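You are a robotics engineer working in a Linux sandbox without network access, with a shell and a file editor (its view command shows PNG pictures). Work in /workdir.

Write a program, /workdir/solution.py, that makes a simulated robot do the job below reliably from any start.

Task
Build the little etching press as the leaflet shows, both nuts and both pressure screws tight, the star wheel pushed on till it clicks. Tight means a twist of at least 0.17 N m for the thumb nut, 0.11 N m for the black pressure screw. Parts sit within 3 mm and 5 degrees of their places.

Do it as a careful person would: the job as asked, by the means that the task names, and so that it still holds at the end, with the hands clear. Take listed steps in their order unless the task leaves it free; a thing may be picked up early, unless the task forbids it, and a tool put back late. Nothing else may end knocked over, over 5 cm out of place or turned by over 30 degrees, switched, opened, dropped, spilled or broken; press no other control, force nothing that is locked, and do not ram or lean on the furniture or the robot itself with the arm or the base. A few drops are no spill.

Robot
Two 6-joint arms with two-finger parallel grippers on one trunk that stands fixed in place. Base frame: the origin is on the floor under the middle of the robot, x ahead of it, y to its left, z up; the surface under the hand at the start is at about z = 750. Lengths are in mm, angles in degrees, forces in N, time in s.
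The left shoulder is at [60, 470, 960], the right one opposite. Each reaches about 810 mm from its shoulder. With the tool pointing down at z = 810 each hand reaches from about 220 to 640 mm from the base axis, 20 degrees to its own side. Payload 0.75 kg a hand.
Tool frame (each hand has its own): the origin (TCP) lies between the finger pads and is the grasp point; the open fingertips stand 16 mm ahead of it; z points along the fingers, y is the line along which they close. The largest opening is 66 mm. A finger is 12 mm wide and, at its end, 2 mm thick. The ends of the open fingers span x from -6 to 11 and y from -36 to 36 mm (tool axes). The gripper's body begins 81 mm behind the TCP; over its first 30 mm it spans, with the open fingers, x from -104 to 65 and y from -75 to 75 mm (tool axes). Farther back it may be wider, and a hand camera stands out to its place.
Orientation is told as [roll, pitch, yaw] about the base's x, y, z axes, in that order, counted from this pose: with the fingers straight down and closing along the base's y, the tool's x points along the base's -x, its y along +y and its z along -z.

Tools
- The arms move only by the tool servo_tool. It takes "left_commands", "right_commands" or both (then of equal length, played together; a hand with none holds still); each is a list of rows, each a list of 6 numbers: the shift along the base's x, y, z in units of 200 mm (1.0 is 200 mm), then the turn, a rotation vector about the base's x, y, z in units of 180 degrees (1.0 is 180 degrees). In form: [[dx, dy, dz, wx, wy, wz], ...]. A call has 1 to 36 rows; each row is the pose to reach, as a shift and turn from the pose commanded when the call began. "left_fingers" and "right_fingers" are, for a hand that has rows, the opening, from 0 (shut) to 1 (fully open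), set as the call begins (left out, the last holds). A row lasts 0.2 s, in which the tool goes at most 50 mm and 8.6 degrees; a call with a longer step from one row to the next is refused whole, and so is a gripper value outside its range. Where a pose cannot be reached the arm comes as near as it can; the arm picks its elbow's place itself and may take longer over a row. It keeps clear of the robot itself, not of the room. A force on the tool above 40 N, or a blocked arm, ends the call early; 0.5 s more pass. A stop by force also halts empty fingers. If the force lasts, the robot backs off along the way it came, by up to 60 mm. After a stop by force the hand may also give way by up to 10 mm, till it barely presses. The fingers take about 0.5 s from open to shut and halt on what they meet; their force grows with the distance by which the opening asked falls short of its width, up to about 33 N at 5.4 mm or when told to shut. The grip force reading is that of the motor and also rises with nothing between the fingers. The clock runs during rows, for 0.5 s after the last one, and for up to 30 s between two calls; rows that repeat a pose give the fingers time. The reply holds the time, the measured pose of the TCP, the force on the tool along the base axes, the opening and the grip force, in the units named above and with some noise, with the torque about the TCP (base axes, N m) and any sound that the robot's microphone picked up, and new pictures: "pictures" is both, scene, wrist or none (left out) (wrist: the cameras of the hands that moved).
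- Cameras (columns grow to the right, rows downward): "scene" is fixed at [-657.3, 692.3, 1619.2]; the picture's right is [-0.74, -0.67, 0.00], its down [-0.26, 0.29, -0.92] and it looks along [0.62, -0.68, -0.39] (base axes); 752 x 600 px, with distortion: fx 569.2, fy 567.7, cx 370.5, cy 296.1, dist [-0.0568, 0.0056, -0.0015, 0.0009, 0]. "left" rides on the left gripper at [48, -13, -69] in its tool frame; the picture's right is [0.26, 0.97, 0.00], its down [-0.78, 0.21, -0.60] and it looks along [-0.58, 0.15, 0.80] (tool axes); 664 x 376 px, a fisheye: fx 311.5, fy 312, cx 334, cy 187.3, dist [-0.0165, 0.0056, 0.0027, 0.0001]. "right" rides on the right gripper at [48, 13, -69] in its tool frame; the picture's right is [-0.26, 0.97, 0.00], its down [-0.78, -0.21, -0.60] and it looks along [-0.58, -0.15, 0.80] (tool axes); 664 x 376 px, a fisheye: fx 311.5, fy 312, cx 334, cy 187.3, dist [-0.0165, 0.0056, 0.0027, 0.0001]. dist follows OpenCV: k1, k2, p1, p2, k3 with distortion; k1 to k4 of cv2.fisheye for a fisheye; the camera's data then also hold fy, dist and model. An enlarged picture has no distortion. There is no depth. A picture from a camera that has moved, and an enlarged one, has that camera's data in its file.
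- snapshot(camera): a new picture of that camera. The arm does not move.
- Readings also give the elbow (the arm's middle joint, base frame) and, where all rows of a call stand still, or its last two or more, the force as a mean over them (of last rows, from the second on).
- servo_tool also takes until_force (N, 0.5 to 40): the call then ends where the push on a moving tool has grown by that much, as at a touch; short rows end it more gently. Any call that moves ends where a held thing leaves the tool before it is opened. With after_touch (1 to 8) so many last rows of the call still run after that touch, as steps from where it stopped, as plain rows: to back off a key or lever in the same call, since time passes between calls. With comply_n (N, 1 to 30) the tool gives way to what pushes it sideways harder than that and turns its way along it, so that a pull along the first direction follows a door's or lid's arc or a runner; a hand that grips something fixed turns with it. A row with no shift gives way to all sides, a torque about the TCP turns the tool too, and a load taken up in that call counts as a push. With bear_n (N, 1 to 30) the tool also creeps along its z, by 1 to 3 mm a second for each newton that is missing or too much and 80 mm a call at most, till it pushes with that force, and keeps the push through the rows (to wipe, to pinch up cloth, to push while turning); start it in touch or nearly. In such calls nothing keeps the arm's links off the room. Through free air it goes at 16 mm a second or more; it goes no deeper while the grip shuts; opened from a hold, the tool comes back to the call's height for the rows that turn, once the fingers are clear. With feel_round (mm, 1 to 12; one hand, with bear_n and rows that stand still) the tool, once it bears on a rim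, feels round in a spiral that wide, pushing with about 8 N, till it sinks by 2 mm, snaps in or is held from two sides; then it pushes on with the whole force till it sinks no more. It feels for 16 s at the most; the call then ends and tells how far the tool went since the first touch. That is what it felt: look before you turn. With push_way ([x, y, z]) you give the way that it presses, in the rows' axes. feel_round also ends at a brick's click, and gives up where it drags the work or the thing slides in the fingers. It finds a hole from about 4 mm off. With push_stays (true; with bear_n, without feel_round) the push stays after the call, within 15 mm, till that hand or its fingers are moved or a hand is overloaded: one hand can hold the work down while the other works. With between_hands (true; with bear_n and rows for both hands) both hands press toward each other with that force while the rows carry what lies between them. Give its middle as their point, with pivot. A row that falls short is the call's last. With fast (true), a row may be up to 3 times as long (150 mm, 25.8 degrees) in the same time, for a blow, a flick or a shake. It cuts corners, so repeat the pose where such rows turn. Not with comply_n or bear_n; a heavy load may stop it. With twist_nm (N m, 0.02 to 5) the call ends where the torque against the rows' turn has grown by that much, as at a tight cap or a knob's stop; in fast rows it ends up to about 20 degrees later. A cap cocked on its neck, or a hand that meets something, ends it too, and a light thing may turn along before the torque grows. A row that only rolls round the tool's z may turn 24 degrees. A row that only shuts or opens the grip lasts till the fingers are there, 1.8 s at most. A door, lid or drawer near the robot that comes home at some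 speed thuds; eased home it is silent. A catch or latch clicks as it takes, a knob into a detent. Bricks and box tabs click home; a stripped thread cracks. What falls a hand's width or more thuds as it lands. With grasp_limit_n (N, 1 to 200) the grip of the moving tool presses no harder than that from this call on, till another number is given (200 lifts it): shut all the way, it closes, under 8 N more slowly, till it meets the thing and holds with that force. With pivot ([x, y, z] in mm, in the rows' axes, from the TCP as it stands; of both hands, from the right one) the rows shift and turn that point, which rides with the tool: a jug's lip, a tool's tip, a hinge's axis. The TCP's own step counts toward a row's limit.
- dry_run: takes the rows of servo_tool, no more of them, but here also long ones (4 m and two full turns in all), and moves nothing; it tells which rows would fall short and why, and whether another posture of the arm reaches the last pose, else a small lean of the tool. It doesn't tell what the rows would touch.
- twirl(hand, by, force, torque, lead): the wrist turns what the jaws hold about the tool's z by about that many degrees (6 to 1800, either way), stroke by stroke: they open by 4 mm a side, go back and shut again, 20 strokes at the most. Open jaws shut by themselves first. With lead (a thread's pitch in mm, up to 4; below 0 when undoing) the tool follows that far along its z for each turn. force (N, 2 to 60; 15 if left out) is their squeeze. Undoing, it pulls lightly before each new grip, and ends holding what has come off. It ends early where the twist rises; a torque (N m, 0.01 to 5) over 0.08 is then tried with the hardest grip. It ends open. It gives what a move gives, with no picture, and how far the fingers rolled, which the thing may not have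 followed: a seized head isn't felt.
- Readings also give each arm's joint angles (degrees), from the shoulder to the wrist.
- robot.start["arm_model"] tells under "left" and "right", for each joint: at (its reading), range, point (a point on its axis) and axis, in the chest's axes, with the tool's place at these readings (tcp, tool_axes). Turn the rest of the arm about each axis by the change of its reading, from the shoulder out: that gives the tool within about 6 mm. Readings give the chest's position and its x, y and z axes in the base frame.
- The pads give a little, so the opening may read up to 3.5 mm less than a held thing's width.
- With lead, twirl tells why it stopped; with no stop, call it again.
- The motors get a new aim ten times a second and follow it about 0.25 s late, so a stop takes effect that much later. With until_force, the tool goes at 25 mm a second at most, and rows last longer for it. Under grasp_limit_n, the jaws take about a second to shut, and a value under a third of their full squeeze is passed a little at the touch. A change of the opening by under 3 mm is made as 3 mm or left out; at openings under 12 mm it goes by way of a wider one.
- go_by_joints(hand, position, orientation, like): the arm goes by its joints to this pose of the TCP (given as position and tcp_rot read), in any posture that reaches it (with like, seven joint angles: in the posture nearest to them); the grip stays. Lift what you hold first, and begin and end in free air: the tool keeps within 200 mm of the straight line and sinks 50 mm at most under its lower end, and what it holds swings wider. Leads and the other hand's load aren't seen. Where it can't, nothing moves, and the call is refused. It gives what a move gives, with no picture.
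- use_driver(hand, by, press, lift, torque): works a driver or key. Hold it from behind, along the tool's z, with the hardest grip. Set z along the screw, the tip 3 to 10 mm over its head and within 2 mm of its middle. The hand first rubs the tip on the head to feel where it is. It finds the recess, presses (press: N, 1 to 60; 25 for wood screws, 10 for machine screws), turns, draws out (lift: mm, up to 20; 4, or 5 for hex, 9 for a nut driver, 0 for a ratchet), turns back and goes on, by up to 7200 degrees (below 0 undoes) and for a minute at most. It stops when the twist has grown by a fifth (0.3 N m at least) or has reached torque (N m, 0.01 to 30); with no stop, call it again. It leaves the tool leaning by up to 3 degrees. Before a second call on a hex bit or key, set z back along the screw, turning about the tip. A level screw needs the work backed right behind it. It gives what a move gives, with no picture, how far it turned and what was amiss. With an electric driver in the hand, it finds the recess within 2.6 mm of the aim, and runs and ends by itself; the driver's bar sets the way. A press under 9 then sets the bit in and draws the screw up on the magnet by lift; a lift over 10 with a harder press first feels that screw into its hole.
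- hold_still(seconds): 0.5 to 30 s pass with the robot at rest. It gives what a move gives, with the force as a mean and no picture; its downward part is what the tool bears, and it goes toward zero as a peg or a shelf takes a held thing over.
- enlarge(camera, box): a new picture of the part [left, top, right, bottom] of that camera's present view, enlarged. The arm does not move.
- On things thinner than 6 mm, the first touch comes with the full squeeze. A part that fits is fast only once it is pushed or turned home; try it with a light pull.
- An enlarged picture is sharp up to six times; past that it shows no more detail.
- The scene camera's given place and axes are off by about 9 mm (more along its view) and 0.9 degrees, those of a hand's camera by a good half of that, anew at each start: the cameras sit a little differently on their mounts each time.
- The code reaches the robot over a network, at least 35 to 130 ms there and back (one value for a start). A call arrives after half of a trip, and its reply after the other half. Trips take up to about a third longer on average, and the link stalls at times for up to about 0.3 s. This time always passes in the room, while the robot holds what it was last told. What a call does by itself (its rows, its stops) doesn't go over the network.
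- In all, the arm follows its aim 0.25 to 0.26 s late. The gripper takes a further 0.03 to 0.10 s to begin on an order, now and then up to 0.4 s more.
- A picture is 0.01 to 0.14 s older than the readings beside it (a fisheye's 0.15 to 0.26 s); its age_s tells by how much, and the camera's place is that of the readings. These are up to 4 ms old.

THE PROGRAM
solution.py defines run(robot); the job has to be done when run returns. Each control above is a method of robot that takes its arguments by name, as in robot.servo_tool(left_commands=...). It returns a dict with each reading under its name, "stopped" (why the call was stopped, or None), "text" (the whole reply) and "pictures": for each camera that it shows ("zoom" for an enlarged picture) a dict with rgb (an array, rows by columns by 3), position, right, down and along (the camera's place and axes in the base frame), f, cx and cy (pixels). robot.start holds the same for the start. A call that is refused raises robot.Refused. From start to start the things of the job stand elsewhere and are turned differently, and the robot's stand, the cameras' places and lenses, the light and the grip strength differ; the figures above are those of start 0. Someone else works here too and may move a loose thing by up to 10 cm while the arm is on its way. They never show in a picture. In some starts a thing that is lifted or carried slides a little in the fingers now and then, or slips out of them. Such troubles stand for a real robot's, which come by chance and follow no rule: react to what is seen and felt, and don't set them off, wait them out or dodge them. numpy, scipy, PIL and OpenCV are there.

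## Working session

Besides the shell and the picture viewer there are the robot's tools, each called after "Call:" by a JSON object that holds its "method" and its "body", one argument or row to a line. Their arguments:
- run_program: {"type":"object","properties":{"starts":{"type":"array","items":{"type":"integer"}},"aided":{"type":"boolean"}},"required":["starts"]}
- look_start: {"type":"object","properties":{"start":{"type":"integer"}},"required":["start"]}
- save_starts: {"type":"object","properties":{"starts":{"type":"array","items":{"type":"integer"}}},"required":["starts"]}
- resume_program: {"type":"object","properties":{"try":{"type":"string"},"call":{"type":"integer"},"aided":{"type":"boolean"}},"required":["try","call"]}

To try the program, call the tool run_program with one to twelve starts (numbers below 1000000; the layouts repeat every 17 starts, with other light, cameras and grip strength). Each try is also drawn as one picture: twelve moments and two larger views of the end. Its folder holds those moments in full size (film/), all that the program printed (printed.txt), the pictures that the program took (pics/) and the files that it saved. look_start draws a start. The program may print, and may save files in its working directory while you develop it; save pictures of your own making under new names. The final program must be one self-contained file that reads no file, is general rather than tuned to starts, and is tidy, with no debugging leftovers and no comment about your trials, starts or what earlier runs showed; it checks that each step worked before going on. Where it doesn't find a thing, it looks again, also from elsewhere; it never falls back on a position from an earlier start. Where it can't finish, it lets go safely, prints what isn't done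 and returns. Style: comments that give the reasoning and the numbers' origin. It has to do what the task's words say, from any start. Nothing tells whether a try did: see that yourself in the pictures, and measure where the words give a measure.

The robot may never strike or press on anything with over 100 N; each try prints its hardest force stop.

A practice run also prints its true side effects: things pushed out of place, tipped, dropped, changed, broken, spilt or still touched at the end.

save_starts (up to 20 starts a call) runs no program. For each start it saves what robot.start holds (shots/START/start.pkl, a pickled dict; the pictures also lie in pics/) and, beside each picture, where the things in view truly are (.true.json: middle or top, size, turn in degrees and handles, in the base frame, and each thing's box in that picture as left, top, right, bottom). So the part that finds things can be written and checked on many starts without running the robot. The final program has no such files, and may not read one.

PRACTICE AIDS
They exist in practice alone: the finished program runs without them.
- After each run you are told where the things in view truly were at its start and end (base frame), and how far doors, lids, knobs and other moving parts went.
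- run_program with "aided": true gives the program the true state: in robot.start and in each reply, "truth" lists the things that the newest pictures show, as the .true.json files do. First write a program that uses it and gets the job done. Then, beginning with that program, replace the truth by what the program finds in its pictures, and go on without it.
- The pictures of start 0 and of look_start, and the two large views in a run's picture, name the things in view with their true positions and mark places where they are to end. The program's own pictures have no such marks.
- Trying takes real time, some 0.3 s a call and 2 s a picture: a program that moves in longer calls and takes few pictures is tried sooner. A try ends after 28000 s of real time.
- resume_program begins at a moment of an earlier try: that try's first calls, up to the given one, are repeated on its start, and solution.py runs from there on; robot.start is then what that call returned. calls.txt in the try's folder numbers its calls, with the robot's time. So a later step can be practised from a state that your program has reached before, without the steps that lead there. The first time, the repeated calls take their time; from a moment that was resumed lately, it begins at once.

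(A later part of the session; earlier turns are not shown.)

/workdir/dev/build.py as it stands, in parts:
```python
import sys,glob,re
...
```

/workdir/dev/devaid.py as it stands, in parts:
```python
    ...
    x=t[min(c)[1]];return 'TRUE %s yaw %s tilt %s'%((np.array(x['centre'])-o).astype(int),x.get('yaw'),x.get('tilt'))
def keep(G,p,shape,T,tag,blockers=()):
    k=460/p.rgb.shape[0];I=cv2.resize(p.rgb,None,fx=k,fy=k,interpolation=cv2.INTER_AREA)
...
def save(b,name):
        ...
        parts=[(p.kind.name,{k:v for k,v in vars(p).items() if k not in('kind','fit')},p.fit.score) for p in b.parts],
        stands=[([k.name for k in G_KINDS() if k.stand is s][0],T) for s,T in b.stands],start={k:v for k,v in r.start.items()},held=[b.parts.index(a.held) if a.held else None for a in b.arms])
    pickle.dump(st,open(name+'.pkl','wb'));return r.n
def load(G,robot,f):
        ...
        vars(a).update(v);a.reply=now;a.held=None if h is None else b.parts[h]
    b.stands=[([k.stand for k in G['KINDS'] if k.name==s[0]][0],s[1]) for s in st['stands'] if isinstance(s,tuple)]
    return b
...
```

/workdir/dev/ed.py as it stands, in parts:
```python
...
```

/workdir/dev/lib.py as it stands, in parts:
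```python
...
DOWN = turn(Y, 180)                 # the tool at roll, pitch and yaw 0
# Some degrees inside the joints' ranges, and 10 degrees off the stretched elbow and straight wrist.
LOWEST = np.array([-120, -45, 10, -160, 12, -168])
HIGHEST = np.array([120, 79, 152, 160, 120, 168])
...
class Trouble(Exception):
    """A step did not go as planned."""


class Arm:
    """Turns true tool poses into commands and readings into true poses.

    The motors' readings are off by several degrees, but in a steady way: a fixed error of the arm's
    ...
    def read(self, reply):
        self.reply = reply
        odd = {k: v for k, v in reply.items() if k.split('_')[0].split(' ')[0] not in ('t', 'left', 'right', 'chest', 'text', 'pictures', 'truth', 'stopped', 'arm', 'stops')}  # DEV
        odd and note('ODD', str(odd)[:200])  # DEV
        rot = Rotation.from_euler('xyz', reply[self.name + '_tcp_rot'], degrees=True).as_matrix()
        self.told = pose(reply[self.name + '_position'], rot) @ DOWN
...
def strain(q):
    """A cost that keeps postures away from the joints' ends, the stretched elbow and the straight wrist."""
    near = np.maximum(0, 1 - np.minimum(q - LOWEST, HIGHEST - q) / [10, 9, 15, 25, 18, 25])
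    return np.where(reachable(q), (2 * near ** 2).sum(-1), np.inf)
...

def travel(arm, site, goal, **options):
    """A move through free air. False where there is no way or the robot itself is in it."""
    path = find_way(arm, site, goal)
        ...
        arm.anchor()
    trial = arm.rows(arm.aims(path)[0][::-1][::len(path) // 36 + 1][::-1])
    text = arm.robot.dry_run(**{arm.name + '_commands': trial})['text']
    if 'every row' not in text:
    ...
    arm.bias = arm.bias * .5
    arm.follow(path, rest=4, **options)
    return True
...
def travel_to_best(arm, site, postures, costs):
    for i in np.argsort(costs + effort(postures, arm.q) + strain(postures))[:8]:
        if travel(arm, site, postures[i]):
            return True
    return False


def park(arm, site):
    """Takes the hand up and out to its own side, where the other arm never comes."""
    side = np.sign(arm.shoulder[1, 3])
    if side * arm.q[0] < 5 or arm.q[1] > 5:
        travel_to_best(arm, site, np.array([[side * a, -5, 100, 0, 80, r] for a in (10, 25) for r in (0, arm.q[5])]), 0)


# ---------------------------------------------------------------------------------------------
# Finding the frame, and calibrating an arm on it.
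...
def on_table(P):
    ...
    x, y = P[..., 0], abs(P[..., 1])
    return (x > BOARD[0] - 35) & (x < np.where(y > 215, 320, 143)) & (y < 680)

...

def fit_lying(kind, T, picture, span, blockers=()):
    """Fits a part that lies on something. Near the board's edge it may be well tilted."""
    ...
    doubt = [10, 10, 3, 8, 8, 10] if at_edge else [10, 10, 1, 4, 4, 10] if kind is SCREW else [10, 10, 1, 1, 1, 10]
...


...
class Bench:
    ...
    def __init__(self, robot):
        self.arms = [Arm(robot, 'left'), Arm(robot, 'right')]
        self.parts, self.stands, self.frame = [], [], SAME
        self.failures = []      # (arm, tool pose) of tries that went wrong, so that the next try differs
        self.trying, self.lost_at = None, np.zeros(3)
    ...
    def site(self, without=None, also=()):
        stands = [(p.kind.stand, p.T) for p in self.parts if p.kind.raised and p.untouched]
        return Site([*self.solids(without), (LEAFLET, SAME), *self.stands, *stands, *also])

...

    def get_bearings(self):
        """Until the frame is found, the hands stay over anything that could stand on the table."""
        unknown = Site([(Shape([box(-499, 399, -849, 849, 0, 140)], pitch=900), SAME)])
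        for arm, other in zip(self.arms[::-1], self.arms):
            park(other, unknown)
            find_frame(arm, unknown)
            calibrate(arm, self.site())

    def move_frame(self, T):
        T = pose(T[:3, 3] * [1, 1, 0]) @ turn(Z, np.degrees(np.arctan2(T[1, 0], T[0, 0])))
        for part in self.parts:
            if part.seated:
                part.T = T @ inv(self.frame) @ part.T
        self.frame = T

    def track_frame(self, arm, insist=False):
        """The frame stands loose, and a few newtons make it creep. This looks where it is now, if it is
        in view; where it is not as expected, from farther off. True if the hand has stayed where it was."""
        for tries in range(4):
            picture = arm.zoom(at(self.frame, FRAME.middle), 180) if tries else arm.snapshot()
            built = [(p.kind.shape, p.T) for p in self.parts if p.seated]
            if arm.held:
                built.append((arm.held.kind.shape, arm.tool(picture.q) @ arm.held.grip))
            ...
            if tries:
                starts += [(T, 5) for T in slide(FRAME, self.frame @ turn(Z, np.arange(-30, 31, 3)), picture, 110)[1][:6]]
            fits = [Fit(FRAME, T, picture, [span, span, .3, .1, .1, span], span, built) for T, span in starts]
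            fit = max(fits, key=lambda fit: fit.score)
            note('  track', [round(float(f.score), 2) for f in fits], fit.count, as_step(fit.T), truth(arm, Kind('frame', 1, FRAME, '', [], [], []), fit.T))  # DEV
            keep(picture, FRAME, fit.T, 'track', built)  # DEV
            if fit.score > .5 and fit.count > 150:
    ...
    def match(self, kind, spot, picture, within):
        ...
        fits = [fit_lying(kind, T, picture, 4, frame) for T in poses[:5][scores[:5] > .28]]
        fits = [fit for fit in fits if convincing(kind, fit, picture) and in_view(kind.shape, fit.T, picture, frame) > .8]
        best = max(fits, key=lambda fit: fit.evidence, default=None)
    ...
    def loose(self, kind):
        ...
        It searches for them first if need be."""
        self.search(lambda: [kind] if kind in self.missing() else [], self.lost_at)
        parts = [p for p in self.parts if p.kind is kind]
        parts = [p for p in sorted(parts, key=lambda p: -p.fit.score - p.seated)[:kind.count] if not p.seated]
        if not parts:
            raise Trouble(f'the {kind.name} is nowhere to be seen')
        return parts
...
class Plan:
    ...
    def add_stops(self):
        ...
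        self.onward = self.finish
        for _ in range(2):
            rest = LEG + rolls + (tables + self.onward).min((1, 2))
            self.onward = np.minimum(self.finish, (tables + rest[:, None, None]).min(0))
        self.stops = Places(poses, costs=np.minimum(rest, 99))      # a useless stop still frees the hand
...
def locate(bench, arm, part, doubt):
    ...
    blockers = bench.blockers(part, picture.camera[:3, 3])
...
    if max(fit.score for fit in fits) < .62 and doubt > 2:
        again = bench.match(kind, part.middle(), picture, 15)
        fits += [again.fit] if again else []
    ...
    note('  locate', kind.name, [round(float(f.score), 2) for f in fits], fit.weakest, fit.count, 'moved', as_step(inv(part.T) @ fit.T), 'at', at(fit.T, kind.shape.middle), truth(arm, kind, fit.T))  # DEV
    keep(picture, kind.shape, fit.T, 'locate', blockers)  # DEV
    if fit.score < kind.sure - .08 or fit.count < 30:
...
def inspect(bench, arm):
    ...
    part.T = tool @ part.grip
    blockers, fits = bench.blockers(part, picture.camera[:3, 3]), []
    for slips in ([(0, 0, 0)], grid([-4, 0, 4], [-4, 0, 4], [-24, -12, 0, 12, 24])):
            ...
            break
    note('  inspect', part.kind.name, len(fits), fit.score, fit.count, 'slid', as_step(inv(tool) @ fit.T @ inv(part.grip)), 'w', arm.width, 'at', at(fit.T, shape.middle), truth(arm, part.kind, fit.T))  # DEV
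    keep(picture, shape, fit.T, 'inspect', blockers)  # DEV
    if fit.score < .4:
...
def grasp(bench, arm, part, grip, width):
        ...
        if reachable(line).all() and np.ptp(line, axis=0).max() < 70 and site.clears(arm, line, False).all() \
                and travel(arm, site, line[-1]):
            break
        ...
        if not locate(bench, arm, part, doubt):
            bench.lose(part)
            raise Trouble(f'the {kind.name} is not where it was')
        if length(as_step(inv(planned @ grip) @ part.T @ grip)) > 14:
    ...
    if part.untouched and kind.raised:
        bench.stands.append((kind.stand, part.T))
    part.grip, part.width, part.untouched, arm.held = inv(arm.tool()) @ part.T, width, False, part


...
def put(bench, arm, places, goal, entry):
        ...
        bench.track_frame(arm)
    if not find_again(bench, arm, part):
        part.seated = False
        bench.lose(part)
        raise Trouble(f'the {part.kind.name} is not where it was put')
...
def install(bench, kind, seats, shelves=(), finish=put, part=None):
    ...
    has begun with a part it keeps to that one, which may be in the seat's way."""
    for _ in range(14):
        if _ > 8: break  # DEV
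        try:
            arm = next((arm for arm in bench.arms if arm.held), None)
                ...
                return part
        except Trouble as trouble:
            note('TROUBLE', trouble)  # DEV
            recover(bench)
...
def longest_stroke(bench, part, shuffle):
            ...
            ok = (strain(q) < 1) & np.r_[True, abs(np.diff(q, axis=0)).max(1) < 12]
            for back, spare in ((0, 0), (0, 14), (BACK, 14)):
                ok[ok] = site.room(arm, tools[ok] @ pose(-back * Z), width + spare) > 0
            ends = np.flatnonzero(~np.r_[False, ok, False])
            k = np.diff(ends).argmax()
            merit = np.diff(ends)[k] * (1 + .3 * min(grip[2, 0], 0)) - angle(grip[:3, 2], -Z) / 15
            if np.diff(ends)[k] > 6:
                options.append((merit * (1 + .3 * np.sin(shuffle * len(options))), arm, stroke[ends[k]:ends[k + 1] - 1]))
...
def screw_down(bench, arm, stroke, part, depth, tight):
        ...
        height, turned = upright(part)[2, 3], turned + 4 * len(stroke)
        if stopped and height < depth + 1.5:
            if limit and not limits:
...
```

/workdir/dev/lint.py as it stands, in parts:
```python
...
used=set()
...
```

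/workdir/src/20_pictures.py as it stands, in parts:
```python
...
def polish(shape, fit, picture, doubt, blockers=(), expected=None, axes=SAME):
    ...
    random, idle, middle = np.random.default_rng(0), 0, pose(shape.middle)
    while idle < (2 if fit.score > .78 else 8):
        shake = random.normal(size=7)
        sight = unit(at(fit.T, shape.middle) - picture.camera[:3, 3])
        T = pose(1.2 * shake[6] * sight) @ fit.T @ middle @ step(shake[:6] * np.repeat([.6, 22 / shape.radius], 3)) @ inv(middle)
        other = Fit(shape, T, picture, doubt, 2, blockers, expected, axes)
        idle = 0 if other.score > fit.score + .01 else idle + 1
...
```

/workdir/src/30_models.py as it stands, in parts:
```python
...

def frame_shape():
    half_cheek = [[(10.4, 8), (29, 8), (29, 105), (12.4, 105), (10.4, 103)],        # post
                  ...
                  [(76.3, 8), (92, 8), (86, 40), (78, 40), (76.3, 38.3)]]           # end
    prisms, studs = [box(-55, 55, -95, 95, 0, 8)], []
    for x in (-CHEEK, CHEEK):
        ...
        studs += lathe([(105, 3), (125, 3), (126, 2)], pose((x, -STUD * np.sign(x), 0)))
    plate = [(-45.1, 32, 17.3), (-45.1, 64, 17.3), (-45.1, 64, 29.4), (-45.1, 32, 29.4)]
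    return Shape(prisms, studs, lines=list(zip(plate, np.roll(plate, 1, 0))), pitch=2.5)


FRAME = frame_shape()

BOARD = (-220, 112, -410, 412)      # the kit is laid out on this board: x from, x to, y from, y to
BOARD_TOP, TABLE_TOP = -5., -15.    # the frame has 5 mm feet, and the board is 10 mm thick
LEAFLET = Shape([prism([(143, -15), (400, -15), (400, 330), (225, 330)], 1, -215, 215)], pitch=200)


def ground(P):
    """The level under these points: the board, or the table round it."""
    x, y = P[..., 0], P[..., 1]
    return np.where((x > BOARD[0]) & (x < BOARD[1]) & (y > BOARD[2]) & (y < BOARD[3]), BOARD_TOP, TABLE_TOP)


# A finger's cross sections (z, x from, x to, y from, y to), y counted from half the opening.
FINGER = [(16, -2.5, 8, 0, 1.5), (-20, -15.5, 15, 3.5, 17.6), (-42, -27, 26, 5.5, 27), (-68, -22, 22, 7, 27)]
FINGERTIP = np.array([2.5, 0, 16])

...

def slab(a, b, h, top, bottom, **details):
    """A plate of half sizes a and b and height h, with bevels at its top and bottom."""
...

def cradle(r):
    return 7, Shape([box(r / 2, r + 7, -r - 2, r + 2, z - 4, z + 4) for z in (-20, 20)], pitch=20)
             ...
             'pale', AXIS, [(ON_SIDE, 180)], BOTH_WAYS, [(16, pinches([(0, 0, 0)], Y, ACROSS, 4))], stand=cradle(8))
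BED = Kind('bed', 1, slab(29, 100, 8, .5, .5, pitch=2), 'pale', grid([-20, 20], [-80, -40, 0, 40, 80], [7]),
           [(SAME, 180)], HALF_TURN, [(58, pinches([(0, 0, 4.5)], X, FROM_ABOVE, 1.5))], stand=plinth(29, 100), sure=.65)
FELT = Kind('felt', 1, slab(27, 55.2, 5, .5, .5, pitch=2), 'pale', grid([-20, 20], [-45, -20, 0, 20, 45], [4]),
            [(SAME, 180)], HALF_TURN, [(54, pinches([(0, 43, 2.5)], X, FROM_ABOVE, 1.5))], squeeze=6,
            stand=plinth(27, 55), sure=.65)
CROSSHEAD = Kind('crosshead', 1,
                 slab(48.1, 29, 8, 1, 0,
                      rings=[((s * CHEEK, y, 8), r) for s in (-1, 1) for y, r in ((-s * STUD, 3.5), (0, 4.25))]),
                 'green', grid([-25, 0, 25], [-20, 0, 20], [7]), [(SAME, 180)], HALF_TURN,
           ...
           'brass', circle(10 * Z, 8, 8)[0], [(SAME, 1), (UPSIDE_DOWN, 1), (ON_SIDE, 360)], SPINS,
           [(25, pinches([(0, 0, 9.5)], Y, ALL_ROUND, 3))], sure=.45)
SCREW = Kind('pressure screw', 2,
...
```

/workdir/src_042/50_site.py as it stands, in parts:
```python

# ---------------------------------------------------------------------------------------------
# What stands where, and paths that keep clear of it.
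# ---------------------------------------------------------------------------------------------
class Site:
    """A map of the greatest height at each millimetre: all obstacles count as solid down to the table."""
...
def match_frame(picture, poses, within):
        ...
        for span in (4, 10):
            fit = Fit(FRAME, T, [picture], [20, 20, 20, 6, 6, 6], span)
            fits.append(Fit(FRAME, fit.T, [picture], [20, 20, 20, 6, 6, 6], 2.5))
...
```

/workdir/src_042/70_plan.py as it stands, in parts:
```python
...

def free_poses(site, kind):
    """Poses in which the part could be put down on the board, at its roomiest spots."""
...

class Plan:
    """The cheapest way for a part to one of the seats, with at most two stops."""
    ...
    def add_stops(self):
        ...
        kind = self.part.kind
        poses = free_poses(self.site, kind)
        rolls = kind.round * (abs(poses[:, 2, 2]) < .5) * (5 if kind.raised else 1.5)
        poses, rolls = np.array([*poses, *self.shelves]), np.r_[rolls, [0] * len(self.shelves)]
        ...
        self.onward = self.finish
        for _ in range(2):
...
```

```bash
cd /workdir/dev; cat > /tmp/e.py <<'E'
from ed import *
sub('20_pictures.py','(2 if fit.score > .78 else 8)','(3 if fit.score > .8 else 12)')
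sub('20_pictures.py','pose(1.2 * shake[6] * sight)','pose(2 * shake[6] * sight)')
sub('20_pictures.py','[.6, 22 / shape.radius]','[.7, 45 / shape.radius]')
sub('20_pictures.py','doubt, 2, blockers, expected, axes)','doubt, 2 + idle % 2, blockers, expected, axes)')
# F6
sub('30_models.py','def frame_shape():','''def plate(a, b, h, top, bottom, z=0):
    """The pieces of a plate of half sizes a and b and height h, with bevels at its top and bottom."""
    rings = [[(x * (a - c), y * (b - c), z + up) for x, y in ((-1, -1), (1, -1), (1, 1), (-1, 1))]
             for c, up in ((bottom, 0), (0, bottom), (0, h - top), (top, h))]
    return [loft(p, q) for p, q in zip(rings, rings[1:]) if p != q]


def frame_shape(more=(), pitch=2.5):''')
sub('30_models.py','[box(-55, 55, -95, 95, 0, 8)], []','[box(-55, 55, -95, 95, 0, 8), *more], []')
sub('30_models.py','''    plate = [(-45.1''','''    label = [(-45.1''')
sub('30_models.py','list(zip(plate, np.roll(plate, 1, 0))), pitch=2.5)','list(zip(label, np.roll(label, 1, 0))), pitch=pitch)')
sub('30_models.py','FRAME = frame_shape()\n','FRAME, CAPPED = frame_shape(), frame_shape(plate(48.1, 29, 8, 1, 0, 105), 1.5)     # the latter has its crosshead on\n')
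cut('30_models.py','def slab(','def cradle','')
sub('30_models.py','slab(29, 100, 8, .5, .5, pitch=2)','Shape(plate(29, 100, 8, .5, .5), pitch=2)')
sub('30_models.py','slab(27, 55.2, 5, .5, .5, pitch=2)','Shape(plate(27, 55.2, 5, .5, .5), pitch=2)')
sub('30_models.py','''slab(48.1, 29, 8, 1, 0,
                      rings''','''Shape(plate(48.1, 29, 8, 1, 0),
                       rings''')
sub('30_models.py','squeeze=6,','squeeze=14,')
sub('30_models.py','''pitch=200)

''','''pitch=200)
REACH = 680     # the hands stay this near to the frame's middle: a wall stands 725 mm to its side


def walls(y):
    return Shape([box(-600, 500, *sorted((side * y, side * 900)), 0, 2000) for side in (-1, 1)], pitch=900)


# The robot's own platform in the base frame, with the 15 mm by which its controller keeps off it.
PLATFORM = Shape([box(-200, 180, -700, 700, 700, 845)], pitch=900)

''')
# F4
sub('40_arm.py','''# Some degrees inside the joints' ranges, and 10 degrees off the stretched elbow and straight wrist.
LOWEST = np.array([-120, -45, 10,''','''# Some degrees inside the joints' ranges, and off the straight wrist and the stretched elbow, where the
# readings go astray.
LOWEST = np.array([-120, -45, 17,''')
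sub('50_site.py','[10, 9, 15, 25, 18, 25]','[10, 9, 10, 25, 18, 25]')
cut('40_arm.py','        odd = {k: v','        rot = Rotation.from_euler','')
# F3
sub('50_site.py','''def travel(arm, site, goal, **options):
    """A move through free air. False where there is no way or the robot itself is in it."""''','''def travel(arm, site, goal, then=()):
    """A move through free air. False where there is no way, or where the robot itself is in it or in
    that of the postures that are to follow."""''')
sub('50_site.py','''    trial = arm.rows(arm.aims(path)[0][::-1][::len(path) // 36 + 1][::-1])
''','''    trial = arm.rows(arm.aims(np.array([*path[::-1][::len(path) // 33 + 1][::-1], *then]))[0])
''')
sub('50_site.py','arm.follow(path, rest=4, **options)','arm.follow(path, rest=4)')
cut('50_site.py','def park(','','''def park(arm, site):
    """Draws the hand up and back, as far out to its own side as there is room."""
    outward = np.array([25, 10, -5, -20, -35]).repeat(2)
    q = np.array([[np.sign(arm.shoulder[1, 3]) * a, -15, 110, 0, 80, arm.q[5] * (k % 2)] for k, a in enumerate(outward)])
    costs = np.where(site.clears(arm, q, True), -outward, np.inf)
    if effort(q[costs == costs.min()], arm.q).min() > .3:
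        travel_to_best(arm, site, q, costs)
''')
sub('50_site.py','''    for i in np.argsort(costs + effort(postures, arm.q) + strain(postures))[:8]:
        if travel(arm, site, postures[i]):
            return True
    return False
''','''    costs = costs + effort(postures, arm.q) + strain(postures)
    return any(np.isfinite(costs[i]) and travel(arm, site, postures[i]) for i in np.argsort(costs)[:8])
''')
sub('60_search.py','''self.parts, self.stands, self.frame = [], [], SAME
''','''self.parts, self.frame = [], SAME
        self.fixtures = [(LEAFLET, SAME), (walls(REACH), SAME)]
''')
sub('60_search.py','(LEAFLET, SAME), *self.stands, *stands','*self.fixtures, *stands')
sub('80_handling.py','bench.stands.append(','bench.fixtures.append(')
cut('60_search.py','    def get_bearings','    def move_frame','''    def get_bearings(self):
        """Until the frame is found, the hands stay over anything that could stand on the table, and
        hardly farther out than the shoulders."""
        unknown = Site([(Shape([box(-499, 399, -849, 849, 0, 140)], pitch=900), SAME), (walls(520), SAME)])
        left, right = self.arms
        park(left, unknown)
        for arm in (right, left):
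            find_frame(arm, unknown)
            calibrate(arm, self.site())
            park(arm, self.site())
        a, b = (at(arm.told_foot, arm.errors[:3]) for arm in self.arms)
        base = pose((a + b) / 2) @ turn(Z, np.degrees(np.arctan2(b[0] - a[0], a[1] - b[1]))) \\
            @ pose(-(left.shoulder + right.shoulder)[:3, 3] / 2)
        self.fixtures.append((PLATFORM, base))
        note('base', as_step(base))  # DEV

''')
sub('60_search.py','& (y < 680)','& (y < REACH - 40)')
sub('60_search.py','''            built = [(p.kind.shape, p.T) for p in self.parts if p.seated]
''','''            built = [(p.kind.shape, p.T) for p in self.parts if p.seated and p.kind is not CROSSHEAD]
''')
sub('60_search.py','''        for tries in range(4):
            picture = arm.zoom(at(self.frame''','''        shape = CAPPED if any(p.seated and p.kind is CROSSHEAD for p in self.parts) else FRAME
        for tries in range(4):
            picture = arm.zoom(at(self.frame''')
sub('60_search.py','slide(FRAME, self.frame @ turn','slide(shape, self.frame @ turn')
sub('60_search.py','Fit(FRAME, T, picture, [span, span','Fit(shape, T, picture, [span, span')
sub('60_search.py',"keep(picture, FRAME, fit.T, 'track', built)","keep(picture, shape, fit.T, 'track', built, self.frame)")
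# F2 in match
sub('60_search.py','''    return Fit(kind.shape, T, picture, doubt, span, blockers)
''','''    fit = Fit(kind.shape, T, picture, doubt, span, blockers)
    return polish(kind.shape, fit, picture, doubt, blockers, T) if thorough and fit.score > .4 else fit
''')
sub('60_search.py','def fit_lying(kind, T, picture, span, blockers=()):','def fit_lying(kind, T, picture, span, blockers=(), thorough=False):')
sub('60_search.py','''        fits = [fit for fit in fits if convincing(''','''        if fits:
            fits.append(fit_lying(kind, max(fits, key=lambda fit: fit.evidence).T, picture, 1, frame, True))
        fits = [fit for fit in fits if convincing(''')
sub('80_handling.py','''    fits = [Fit(kind.shape, part.T, picture, doubt * np.array([1, 1, 1, 1, 1, 1.5]), span, blockers) for span in (1, doubt)]
    if max(fit.score for fit in fits) < .62 and doubt > 2:
''','''    doubts = doubt * np.array([1, 1, 1, 1, 1, 1.5])
    fits = [Fit(kind.shape, part.T, picture, doubts, span, blockers) for span in (1, doubt, 2 * doubt)]
    fits.append(polish(kind.shape, max(fits, key=lambda fit: fit.score), picture, doubts, blockers, part.T))
    if fits[-1].score < .62 and doubt > 2:
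''')
sub('80_handling.py',"'locate', blockers)","'locate', blockers, part.T)")
sub('80_handling.py',"'inspect', blockers)","'inspect', blockers, part.T)")
cut('80_handling.py','    blockers, fits = bench.blockers(part, picture.camera[:3, 3]), []',"    note('  inspect'",'''    blockers, doubt, fits = bench.blockers(part, picture.camera[:3, 3]), [3, 1, 3, 2.5, 7, 2.5], []
    for slips in ([(0, 0, 0)], grid([-4, 0, 4], [-4, 0, 4], [-24, -12, 0, 12, 24])):
        for x, z, swing in slips:
            T = tool @ pose((x, 0, z + 10)) @ turn(Y, swing) @ pose(-10 * Z) @ part.grip
            fits += [Fit(shape, T, picture, doubt, span, blockers, axes=tool) for span in (.7, 2.5)]
        fit = max(fits, key=lambda fit: fit.score)
        fit = polish(shape, fit, picture, doubt, blockers, fit.T, tool)
        fits.append(fit)
        if fit.score > part.kind.sure + .08:
            break
''')
sub('80_handling.py','''    part.grip, part.width, part.untouched, arm.held = inv(arm.tool()) @ part.T, width, False, part
''','''    slid = as_step(inv(arm.tool()) @ part.T @ grip) * [1, 0, 1, 0, 1, 0]      # the pads take out the rest
    part.grip, part.width, part.untouched, arm.held = step(slid) @ inv(grip), width, False, part
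''')
sub('80_handling.py','and travel(arm, site, line[-1]):','and travel(arm, site, line[-1], [arm.joints(short_of(0))]):')
sub('80_handling.py','''            bench.lose(part)
            raise Trouble(f'the {kind.name} is not where it was')''','''            if not find_again(bench, arm, part):
                bench.lose(part)
            raise Trouble(f'the {kind.name} is not where it was')''')
sub('80_handling.py','''        if _ > 8: break  # DEV
''','')
sub('80_handling.py','for _ in range(14):','for _ in range(20):')
sub('40_arm.py','''    """A step did not go as planned."""
''','''    """A step did not go as planned."""


class Hopeless(Exception):
    """No further try would help."""
''')
sub('60_search.py','''        self.search(lambda: [kind] if kind in self.missing() else [], self.lost_at)
''','''        for _ in range(2):
            self.search(lambda: [kind] if kind in self.missing() else [], self.lost_at)
''')
sub('60_search.py',"raise Trouble(f'the {kind.name} is nowhere","raise Hopeless(f'the {kind.name} is nowhere")
sub('90_job.py','''    except Trouble as trouble:
        print(''','''    except (Trouble, Hopeless) as trouble:
        print(''')
# F7
sub('85_threads.py','''            for back, spare in ((0, 0), (0, 14), (BACK, 14)):
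''','''            backed = arm.joints(tools @ pose(-BACK * Z))
            ok &= (strain(backed) < 1.5) & (abs(backed - q).max(1) < 50)
            for back, spare in ((0, 0), (0, 14), (BACK, 14)):
''')
sub('85_threads.py','''            merit = np.diff(ends)[k] * (1 + .3 * min(grip[2, 0], 0)) - angle(grip[:3, 2], -Z) / 15
''','''            # A camera under the hand sees little of the press; one straight overhead cannot tell the height.
            slant = angle(at(grip, arm.mount()[:3, 3]) - part.kind.rim * Z, Z)
            merit = np.diff(ends)[k] * (1 + .3 * min(grip[2, 0], 0)) * min(1, .6 + slant / 90) - angle(grip[:3, 2], -Z) / 15
''')
sub('85_threads.py','height < depth + 1.5','height < depth + 2')
E
PYTHONPATH=. python /tmp/e.py; python - <<'E'
s=open('/workdir/dev/devaid.py').read()
s=s.replace("def keep(G,p,shape,T,tag,blockers=()):","""def shname(G,s):
    return next((k.name for k in G['KINDS'] if k.shape is s),None) or next((n for n in ('FRAME','CAPPED') if G[n] is s),None)
def keep(G,p,shape,T,tag,blockers=(),T0=None):
    d={k:v for k,v in vars(p).items() if k not in('rgb','kept','fingers')}
    pickle.dump((N[0]+1,tag,shname(G,shape),T0,T,[(shname(G,s),t) for s,t in blockers],d,cv2.imencode('.jpg',p.rgb,[1,97])[1],None if p.fingers is None else cv2.imencode('.png',p.fingers.astype('uint8'))[1]),open('fits.pkl','ab'))""")
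s=s.replace("stands=[([k.name for k in G_KINDS() if k.stand is s][0],T) for s,T in b.stands]","fixtures=b.fixtures[2:] and [(next((k.name for k in G_KINDS() if k.stand is s),'PLATFORM'),T) for s,T in b.fixtures[2:]]")
s=s.replace("b.stands=[([k.stand for k in G['KINDS'] if k.name==s[0]][0],s[1]) for s in st['stands'] if isinstance(s,tuple)]","b.fixtures+=[(next((k.stand for k in G['KINDS'] if k.name==s[0]),G['PLATFORM']),s[1]) for s in st.get('stands',[])+st.get('fixtures',[]) if isinstance(s,tuple)]")
open('/workdir/dev/devaid.py','w').write(s)
E
python build.py; python lint.py; python -c "
import sys;sys.path.insert(0,'.')
import time;t=time.time()
import lib;print(time.time()-t,len(lib.CAPPED.P))"; cat pl7.py | head -70
```

```text
UNDEFINED find_frame in get_bearings
UNDEFINED calibrate in get_bearings
0.7117094993591309 4200
import pickle,numpy as np,sys,glob
np.set_printoptions(precision=1,suppress=True,linewidth=220)
L=[l for f in glob.glob(f'../runs/{sys.argv[1]}_*/fine.pkl') for l in pickle.load(open(f,'rb'))]
print(np.sort([l[1][2] for l in L if l[0]==0]))
for v in sorted({l[0] for l in L}):
    S=np.array([l[2] for l in L if l[0]==v]);print('var',v,len(S))
    for j,n in enumerate(('rad','tan','z','rot')): print('  rms',n,np.sqrt((S[...,j]**2).mean(0)),'max',abs(S[...,j]).max(0))
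```

```bash
cd /workdir/dev; python - <<'E'
s=open('/workdir/src_042/50_site.py').read()
i=s.index('\n\n# ---------------------------------------------------------------------------------------------\n# Finding the frame, and')
open('/workdir/src/55_bearings.py','w').write(s[i:].replace('[picture]','picture'))
E
python build.py; python lint.py u; tail -12 ../src/50_site.py; head -8 ../src/55_bearings.py; python - <<'E'
import sys;sys.path.insert(0,'/workdir/dev')
from truth import *
for t in things(13): print({k:v for k,v in t.items() if k in('name','w','yaw','tilt','size')})
E
```

```text
unused ['os', 'pickle', 'run']
def travel_to_best(arm, site, postures, costs):
    costs = costs + effort(postures, arm.q) + strain(postures)
    return any(np.isfinite(costs[i]) and travel(arm, site, postures[i]) for i in np.argsort(costs)[:8])


def park(arm, site):
    """Draws the hand up and back, as far out to its own side as there is room."""
    outward = np.array([25, 10, -5, -20, -35]).repeat(2)
    q = np.array([[np.sign(arm.shoulder[1, 3]) * a, -15, 110, 0, 80, arm.q[5] * (k % 2)] for k, a in enumerate(outward)])
    costs = np.where(site.clears(arm, q, True), -outward, np.inf)
    if effort(q[costs == costs.min()], arm.q).min() > .3:
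        travel_to_best(arm, site, q, costs)


# ---------------------------------------------------------------------------------------------
# Finding the frame, and calibrating an arm on it.
# ---------------------------------------------------------------------------------------------
def green_patches(picture):
    """The middles of green patches on the table that are large enough for the frame, largest first."""
    mask = cv2.morphologyEx(picture.colour('green').astype(np.uint8), cv2.MORPH_OPEN, np.ones((5, 5)))
{'name': 'short bearing block', 'size': [28.0, 19.0, 12.0], 'yaw': -47.0, 'tilt': 0, 'w': array([-99.,  -1.,   1.])}
{'name': 'tall bearing block', 'size': [28.0, 19.0, 26.0], 'yaw': -164.0, 'tilt': 90, 'w': array([-100., -455.,   -6.])}
{'name': 'guide roller', 'size': [16.0, 16.0, 90.0], 'yaw': -90.0, 'tilt': 90, 'w': array([-75., 290.,  10.])}
{'name': 'short bearing block', 'size': [28.0, 19.0, 12.0], 'yaw': 11.0, 'tilt': 0, 'w': array([-206.,  231.,    1.])}
{'name': 'tall bearing block', 'size': [28.0, 19.0, 26.0], 'yaw': -71.0, 'tilt': 0, 'w': array([-130., -316.,    8.])}
{'name': 'guide roller', 'size': [16.0, 16.0, 90.0], 'yaw': -90.0, 'tilt': 90, 'w': array([-75., 355.,  10.])}
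{'name': 'lower roller', 'size': [30.0, 30.0, 92.0], 'yaw': -90.0, 'tilt': 90, 'w': array([-70., 200.,  17.])}
{'name': 'long-shafted roller', 'size': [30.0, 30.0, 113.0], 'yaw': -90.0, 'tilt': 90, 'w': array([ -70., -200.,   17.])}
{'name': 'little press bed', 'size': [200.0, 58.0, 8.0], 'yaw': -90.0, 'tilt': 0, 'w': array([ 55., 280.,   8.])}
{'name': 'felt pad', 'size': [110.0, 54.0, 5.0], 'yaw': -90.0, 'tilt': 0, 'w': array([-170.,    0.,    7.])}
{'name': 'crosshead', 'size': [58.0, 96.0, 8.0], 'yaw': -90.0, 'tilt': 0, 'w': array([ -55., -295.,    8.])}
{'name': 'thumb nut', 'size': [25.0, 25.0, 14.0], 'yaw': 82.0, 'tilt': 0, 'w': array([-185., -339.,    2.])}
{'name': 'thumb nut', 'size': [25.0, 25.0, 14.0], 'yaw': 136.0, 'tilt': 26, 'w': array([-179., -430.,   -6.])}
{'name': 'black pressure screw', 'size': [28.0, 28.0, 49.0], 'yaw': -69.0, 'tilt': 90, 'w': array([-154., -243.,    9.])}
{'name': 'black pressure screw', 'size': [28.0, 28.0, 49.0], 'yaw': 0.0, 'tilt': 90, 'w': array([  51., -343.,    9.])}
{'name': 'little star wheel', 'size': [99.0, 99.0, 36.0], 'yaw': -90.0, 'tilt': 0, 'w': array([  57., -245.,   13.])}
```

```bash
cd /workdir/dev; cat > sim.py <<'E'
"""kinematic dry simulation of the planner: python sim.py k [seed]"""
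import sys,os,pickle,time;sys.path.insert(0,'/workdir/dev')
import lib,truth as tr
from lib import *
np.set_printoptions(precision=1,suppress=True,linewidth=200)
k=int(sys.argv[1]);seed=int(sys.argv[2]) if len(sys.argv)>2 else 0;rng=np.random.default_rng(k+100*seed)
LOG=open(f'/tmp/sim_{k}_{seed}.txt','w');CL=[0.];TR=[]
def note(*a):
    if a[0] in('TROUBLE','no way'): TR.append((STEP[0],str(a[1])[:50] if a[0]=='TROUBLE' else 'noway'))
    print(int(CL[0]),*[round(float(x),2) if isinstance(x,(float,np.floating)) else x for x in a],file=LOG,flush=True)
STEP=[0]
lib.note=note;lib.keep=lambda *a:None;lib.truth=lambda *a:''
class R:
    Refused=ZeroDivisionError;start=pickle.load(open(f'/workdir/shots/{k%17}/start.pkl','rb'))
    def dry_run(s,**a): return {'text':'every row'}
b=Bench(R());base=pose(-np.array([*tr.FR[k%17],765.]))
def follow(s,path,rest=3,learn=.5,push=None,**o):
    CL[0]+=.2*(len(path)+rest)+.6;s.q=np.array(path[-1])+rng.normal(size=6)*[.05,.1,.1,.1,.1,.1];s.reply=dict(s.reply,t=CL[0])
def fingers(s,o,**a): s.opening=o;s.width=o or W[0];CL[0]+=1.2
W=[0];sa=lib.shut_at
def shut_at(arm,T,w): W[0]=w;sa(arm,T,w)
lib.shut_at=shut_at
Arm.follow=follow;Arm.set_fingers=fingers;Arm.call=lambda *a,**k:None;Arm.anchor=lambda s:None
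for a in b.arms:
    a.told_foot=base@a.shoulder;a.errors=rng.normal(size=18)*np.array([3,3,3,.3,.3,1.5,0,.8,.8,4,3,3,4,4,8,.5,.5,.5]);a.anchored=True
    a.skin=hand_skin(a.told_mount[:3,3],a.mount()[:3,3])
b.fixtures.append((PLATFORM,base))
class F: score=.8
for t in tr.things(k):
    K=[x for x in KINDS if x.name in t['name']]
    if not K or any(length(p.middle()-t['w'])<12 for p in b.parts): continue
    K=K[0];w=t['w']+0.;g=float(ground(w));yaw=t['yaw']+90 if K.raised else rng.uniform(0,360)
    rest=min([T for T,_ in K.rests][:1 if K is SCREW else 9],key=lambda T:abs(at(T,K.shape.middle)[2]+g+K.raised-w[2])+rng.uniform(0,.5))
    if K is UPPER: yaw=0
    b.parts.append(Part(K,pose((w[0],w[1],g+K.raised))@turn(Z,yaw)@rest,F()))
for x in (-3,-81): b.parts.append(Part(BUSH,pose((x,-370,-5)),F()))
if b.missing(): print('missing',[m.name for m in b.missing()])
def locate(bench,arm,part,doubt):
    CL[0]+=.5
    part.T=part.T@step(rng.normal(size=6)*[.15,.15,.15,.2,.2,.2])
    if part.kind is BED and part.seated and abs(part.T[1,3])<9: pass
    return True
def inspect(bench,arm):
    p=arm.held;p.grip=step(rng.normal(size=6)*[.3,.1,.3,.2,.5,.2])@p.grip;p.T=arm.tool()@p.grip;CL[0]+=.5
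lib.locate=locate;lib.inspect=inspect;Bench.track_frame=lambda *a,**k:True
def lose(s,p): TR.append((STEP[0],'LOSE '+p.kind.name));note('LOSE')
Bench.lose=lose
def screw_down(bench,arm,stroke,part,depth,tight):
    grasp(bench,arm,part,stroke[0],part.kind.widths[0]);arm.held=part.grip=None
    for z in (0,1):
        twist(arm,pose(-2*Z)@upright(part)@stroke[2::2],.12);swing_back(arm,part,stroke)
        if not z: part.T=pose((*part.T[:2,3]+rng.normal(size=2)*2,depth))
        shut_at(arm,part.T@stroke[0],part.kind.widths[0])
    CL[0]+=(2300/(4*len(stroke))*1.1+3)*(6+.2*len(stroke));S.append(4*len(stroke))
S=[];lib.screw_down=screw_down
def rock(arm,*a): arm.heard='snap';S.append('F%d'%a[2])
lib.rock=rock
for a in b.arms: park(a,b.site())
t0=time.time();takes=[0];tk=lib.take
def take(*a): takes[0]+=1;tk(*a)
lib.take=take
try:
    for STEP[0],(name,action,*d) in enumerate(STEPS):
        note('STEP',name);action(b,*d)
    clear_off(b);res='OK'
except (Trouble,Hopeless) as e: res=f'FAIL {name}: {e}'
import collections
print(k,seed,tr.FR[k%17],res,'t',int(CL[0]),'cpu',int(time.time()-t0),'takes',takes[0],S,dict(collections.Counter(TR)))
E
sed -i 's/^lib.note=note/lib.note=note/' sim.py; export OMP_NUM_THREADS=1 OPENBLAS_NUM_THREADS=1; time (for k in 0 7; do python sim.py $k & done; wait)
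```

```text
0 0 (555, -100) FAIL bed: the bed is not in place t 319 cpu 12 takes 7 [] {(5, 'LOSE bed'): 20, (5, 'no grip gets the bed to its seat'): 20}
7 0 (455, 0) OK t 2278 cpu 36 takes 22 [128, 172, 116, 148, 'F16'] {}
real	0m37.603s
user	0m50.280s
sys	0m0.578s
```

```bash
cd /workdir/dev; export OMP_NUM_THREADS=1 OPENBLAS_NUM_THREADS=1; time (seq 1 16 | xargs -P2 -n1 python sim.py 2>&1 | cut -c1-420); grep "plan bed" /tmp/sim_0_0.txt | head -2
```

```text
Still running in the background as job /tmp/bash_jobs.1000/a3a736c84518 (pid 8076).
```

```bash
cat /tmp/bash_jobs.1000/a3a736c84518/stdout; ps aux | grep sim.py | head; tail -n 3 /tmp/sim_*_0.txt | cut -c1-200 | tail -70
```

```text
agent     8080  0.0  0.0   3528  2408 ?        S    10:29   0:00 xargs -P2 -n1 python sim.py
agent     8227  0.0  0.0   4320  2676 ?        S    10:41   0:00 grep sim.py
==> /tmp/sim_0_0.txt <==
319 plan bed [ 55. 280.   8.] take [0.4 inf] finish [inf  0.] direct [inf inf] best [inf inf]
319 LOSE
319 TROUBLE no grip gets the bed to its seat

==> /tmp/sim_10_0.txt <==
975 plan thumb nut [-111. -394.    2.] take [inf  0.] finish [0.  1.4] direct [inf inf] best [inf inf]
975 LOSE
975 TROUBLE no grip gets the thumb nut to its seat

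==> /tmp/sim_11_0.txt <==
517 plan thumb nut [ -57. -433.   -8.] take [inf  0.] finish [0.  0.8] direct [inf inf] best [inf inf]
517 LOSE
517 TROUBLE no grip gets the thumb nut to its seat

==> /tmp/sim_12_0.txt <==
668 plan thumb nut [-189. -376.    2.] take [inf  0.] finish [0.  0.4] direct [inf inf] best [inf inf]
668 LOSE
668 TROUBLE no grip gets the thumb nut to its seat

==> /tmp/sim_13_0.txt <==
958 plan thumb nut [-179. -430.   -8.] take [inf  0.] finish [0.  0.4] direct [inf inf] best [inf inf]
958 LOSE
958 TROUBLE no grip gets the thumb nut to its seat

==> /tmp/sim_1_0.txt <==
695 plan thumb nut [-202.  -92.    2.] take [0.6 0. ] finish [0.4 0.8] direct [inf inf] best [inf inf]
695 LOSE
695 TROUBLE no grip gets the thumb nut to its seat

==> /tmp/sim_2_0.txt <==
2110 STEP last look at bed and felt
2121   bed 0.08 0.67
2121   END (np.float64(0.07716352927747169), np.float64(0.6681405494760554)) (np.float64(0.17933885522165324), np.float64(0.5984866986786234))

==> /tmp/sim_3_0.txt <==
1127 plan thumb nut [-164.  -91.    2.] take [inf  0.] finish [0.2 0. ] direct [inf inf] best [inf inf]
1127 LOSE
1127 TROUBLE no grip gets the thumb nut to its seat

==> /tmp/sim_4_0.txt <==
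2060 STEP last look at bed and felt
2064   bed 0.21 0.56
2064   END (np.float64(0.20655007084112906), np.float64(0.5551802862715605)) (np.float64(0.2180447178561463), np.float64(0.37500523254490015))

==> /tmp/sim_5_0.txt <==
1074 plan thumb nut [-114. -110.    2.] take [inf  0.] finish [0.1 0.4] direct [inf inf] best [inf inf]
1074 LOSE
1074 TROUBLE no grip gets the thumb nut to its seat

==> /tmp/sim_6_0.txt <==
983 plan thumb nut [-95. -74.   2.] take [inf  0.] finish [0.2 0. ] direct [inf inf] best [inf inf]
983 LOSE
983 TROUBLE no grip gets the thumb nut to its seat

==> /tmp/sim_7_0.txt <==
2260 STEP last look at bed and felt
2273   bed 0.82 0.6
2273   END (np.float64(0.8198974296375046), np.float64(0.5958660014742383)) (np.float64(0.1507340845533045), np.float64(1.0278309092267552))

==> /tmp/sim_8_0.txt <==
1000 plan thumb nut [-125.  -97.    2.] take [0. 0.] finish [0.  0.4] direct [inf inf] best [inf inf]
1000 LOSE
1000 TROUBLE no grip gets the thumb nut to its seat

==> /tmp/sim_9_0.txt <==
1047 plan thumb nut [-120. -102.    2.] take [0.  0.7] finish [0.  1.3] direct [inf inf] best [inf inf]
1047 LOSE
1047 TROUBLE no grip gets the thumb nut to its seat
```

```bash
kill -- -$(cat /tmp/bash_jobs.1000/a3a736c84518/pid); cd /workdir/dev; python - <<'E'
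s=open('sim.py').read()
s=s.replace("t0=time.time();takes","if __name__!='__main__': raise StopIteration\nt0=time.time();takes")
a,c=s.split("if __name__!='__main__': raise StopIteration\n")
a=a.replace("def lose(s,p): TR.append((STEP[0],'LOSE '+p.kind.name));note('LOSE')","def lose(s,p):\n    TR.append((STEP[0],'LOSE '+p.kind.name));note('LOSE')\n    raise Hopeless('lost')")
a=a.replace("[:1 if K is SCREW else 9]","[:1 if K is SCREW else 9]").replace("+rng.uniform(0,.5))","+(rng.uniform(0,.5) if seed%2 else .1*(T[2,2]<0)))")
open('sim0.py','w').write(a);open('sim.py','w').write('from sim0 import *\n'+c.replace("lib.take=take","lib.take=take"))
E
cat > sim2.py <<'E'
from sim0 import *
for name,action,*d in STEPS[:5]: action(b,*d)
p=b.loose(BED)[0];pl=Plan(b,p,[seat(0, y, BED_HEIGHT, 84, within=(9, 4)) for y in (-58, -46, 46, 58)])
print(pl.finish);print(pl.table(Places(p.T)));P=free_poses(pl.site,BED);T=pl.table(Places(P))
for x,t in zip(P,T): print(as_step(x)[[0,1,5]],t.min(1))
print([(q.kind.name,q.middle()) for q in b.parts if not q.seated])
E
python sim2.py 0
```

```text
[[inf inf inf inf inf inf inf inf inf inf inf inf inf inf inf inf inf inf inf inf inf inf inf inf]
 [0.6 0.8 0.4 0.5 0.2 0.3 0.1 0.1 0.1 0.1 0.  inf inf 0.  0.1 0.1 0.1 0.1 0.3 0.2 0.5 0.4 0.8 0.6]]
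[[[0.8 0.9 0.5 0.7 0.4 1.  0.7 inf 4.  inf inf inf inf inf inf 4.  inf 0.7 1.  0.4 0.7 0.5 0.9 0.8]
  [inf inf inf inf inf inf inf inf inf inf inf inf inf inf inf inf inf inf inf inf inf inf inf inf]]]
[-156.  254.    0.] [ 0. inf]
[-100.   -2.    0.] [inf inf]
[('tall bearing block', array([-203. ,  103. ,    7.8])), ('tall bearing block', array([-118. , -432. ,   -2.2])), ('long-shafted roller', array([ -71., -200.,   17.])), ('bed', array([ 55., 280.,   8.])), ('felt', array([-170. ,    0. ,    6.5])), ('crosshead', array([ -55., -295.,    8.])), ('thumb nut', array([-192., -320.,    2.])), ('thumb nut', array([-190., -219.,    2.])), ('pressure screw', array([-138. , -315. ,    8.8])), ('pressure screw', array([  39. , -408. ,    8.8])), ('star wheel', array([  57., -245.,   13.])), ('wooden bush', array([  -3., -370.,    3.])), ('wooden bush', array([ -81., -370.,    3.]))]
```

```bash
cd /workdir/dev; cat > /tmp/e.py <<'E'
from ed import *
cut('70_plan.py','def free_poses','class Plan','''def free_poses(site, kind, middle):
    """Poses in which the part could be put down on the board: for each way of lying some roomy spots,
    those near the middle between the arms first."""
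    to_things = cv2.distanceTransform((site.heights <= BOARD_TOP).astype(np.uint8), cv2.DIST_L2, 3)
    to_edge = cv2.distanceTransform((site.heights > TABLE_TOP).astype(np.uint8), cv2.DIST_L2, 3)
    gaps = np.minimum(np.minimum(to_things, 3 * to_edge - 10), 45)
    spots, poses = np.array(grid(range(*BOARD[:2], 10), range(*BOARD[2:], 10), [BOARD_TOP])), []
    for T in kind.lying(30 if kind.shape.radius < 50 else 15, steady=True):
        outline = at(T, kind.shape.sketch(at(inv(T), 500 * Z))[0])[:, :2]
        P = spots[:, None, :2] + np.vstack([outline, outline[::2] / 2]) - site.CORNER
        room = gaps[tuple(P.astype(int).T)].min(0)
        merit = np.where(room > 9, room - length(spots - middle) / 12, -np.inf)
        for _ in range(9):
            if np.isfinite(merit.max()):
                poses.append(pose(spots[merit.argmax()]) @ T)
                merit[length(spots - poses[-1][:3, 3]) < 70] = -np.inf
    return poses


''')
sub('70_plan.py','''        poses = free_poses(self.site, kind)
        rolls = kind.round * (abs(poses[:, 2, 2]) < .5) * (5 if kind.raised else 1.5)
        poses, rolls = np.array([*poses, *self.shelves]), np.r_[rolls, [0] * len(self.shelves)]
''','''        middle = sum(arm.told_foot[:3, 3] for arm in self.bench.arms) / 2 * [0, 1, 0] - 100 * X
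        poses = free_poses(self.site, kind, middle)
        rolls = [kind.round * (abs(T[2, 2]) < .5) * (5 if kind.raised else 1.5) for T in poses] + [0] * len(self.shelves)
        poses = np.array([*poses, *self.shelves])
''')
sub('70_plan.py','rest = LEG + rolls + (','rest = LEG + np.array(rolls) + (')
sub('30_models.py','''[(25, pinches([(0, 0, 9.5)], Y, ALL_ROUND, 3))], sure=.45)''','''[(25, pinches([(0, 0, 9.5)], Y, ALL_ROUND[8:-7], 3)), (25, pinches([(0, 0, 6)], Y, FROM_ABOVE + 180, 1.5))],
           sure=.45)''')
E
PYTHONPATH=. python /tmp/e.py; python build.py; cat > sim2.py <<'E'
from sim0 import *
seats={}
for name,action,*d in STEPS:
    if action is install: seats.setdefault(d[0],d[1])
    if action is fasten: seats.setdefault(d[0],[d[1]])
seats[STAR]=[seat(-49.3, 0, 70.2, 20, turn(Y, -90), way=-X)]
b.parts=[p for p in b.parts if p.kind in(BUSH,FELT,BED)]
for K in (SHORT,TALL,NUT,SCREW):
  for spot in ((-170,-250),(-170,200)):
    out=[];t=time.time()
    for T,_ in K.rests:
        p=Part(K,pose((*spot,-5))@turn(Z,rng.uniform(0,360))@T,F());b.parts.append(p)
        out.append(Plan(b,p,seats[K]).taking()[0]);b.parts.remove(p)
    print(K.name,spot,np.array(out),'%.0f s'%(time.time()-t),flush=True)
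E
export OMP_NUM_THREADS=1 OPENBLAS_NUM_THREADS=1; timeout 500 python sim2.py 0 > /tmp/o1 & timeout 500 python sim.py 0;  timeout 300 python sim2.py 13; wait; cat /tmp/o1
```

```text
0 0 (555, -100) OK t 2138 cpu 18 takes 19 [124, 148, 120, 156, 'F16'] {}
short bearing block (-170, -250) [ 4.2 11.6 16.7  9.2] 8 s
short bearing block (-170, 200) [ 4.1 13.1 17.3  5.3] 7 s
tall bearing block (-170, -250) [ 5.   8.1 17.4  1.5] 9 s
tall bearing block (-170, 200) [ 0.   8.4 17.4  1.6] 8 s
thumb nut (-170, -250) [ 0.5 12.6  1.7] 4 s
thumb nut (-170, 200) [ 0.  12.8  1.8] 4 s
pressure screw (-170, -250) [ 1.5 10.2  1.3] 4 s
pressure screw (-170, 200) [ 2.  10.4  1.1] 3 s
short bearing block (-170, -250) [ 6.  11.6 18.   3.6] 5 s
short bearing block (-170, 200) [ 9.7 12.7 17.3  8.6] 9 s
tall bearing block (-170, -250) [0.8 8.1 9.4 1.6] 5 s
tall bearing block (-170, 200) [ 5.8 13.1 17.3  6.5] 10 s
thumb nut (-170, -250) [ 0.3 12.6  1.5] 3 s
thumb nut (-170, 200) [ 0.5 12.6  8. ] 6 s
pressure screw (-170, -250) [ 1.6 10.2  1.3] 3 s
pressure screw (-170, 200) [ 1.7 10.2  2.3] 3 s
```

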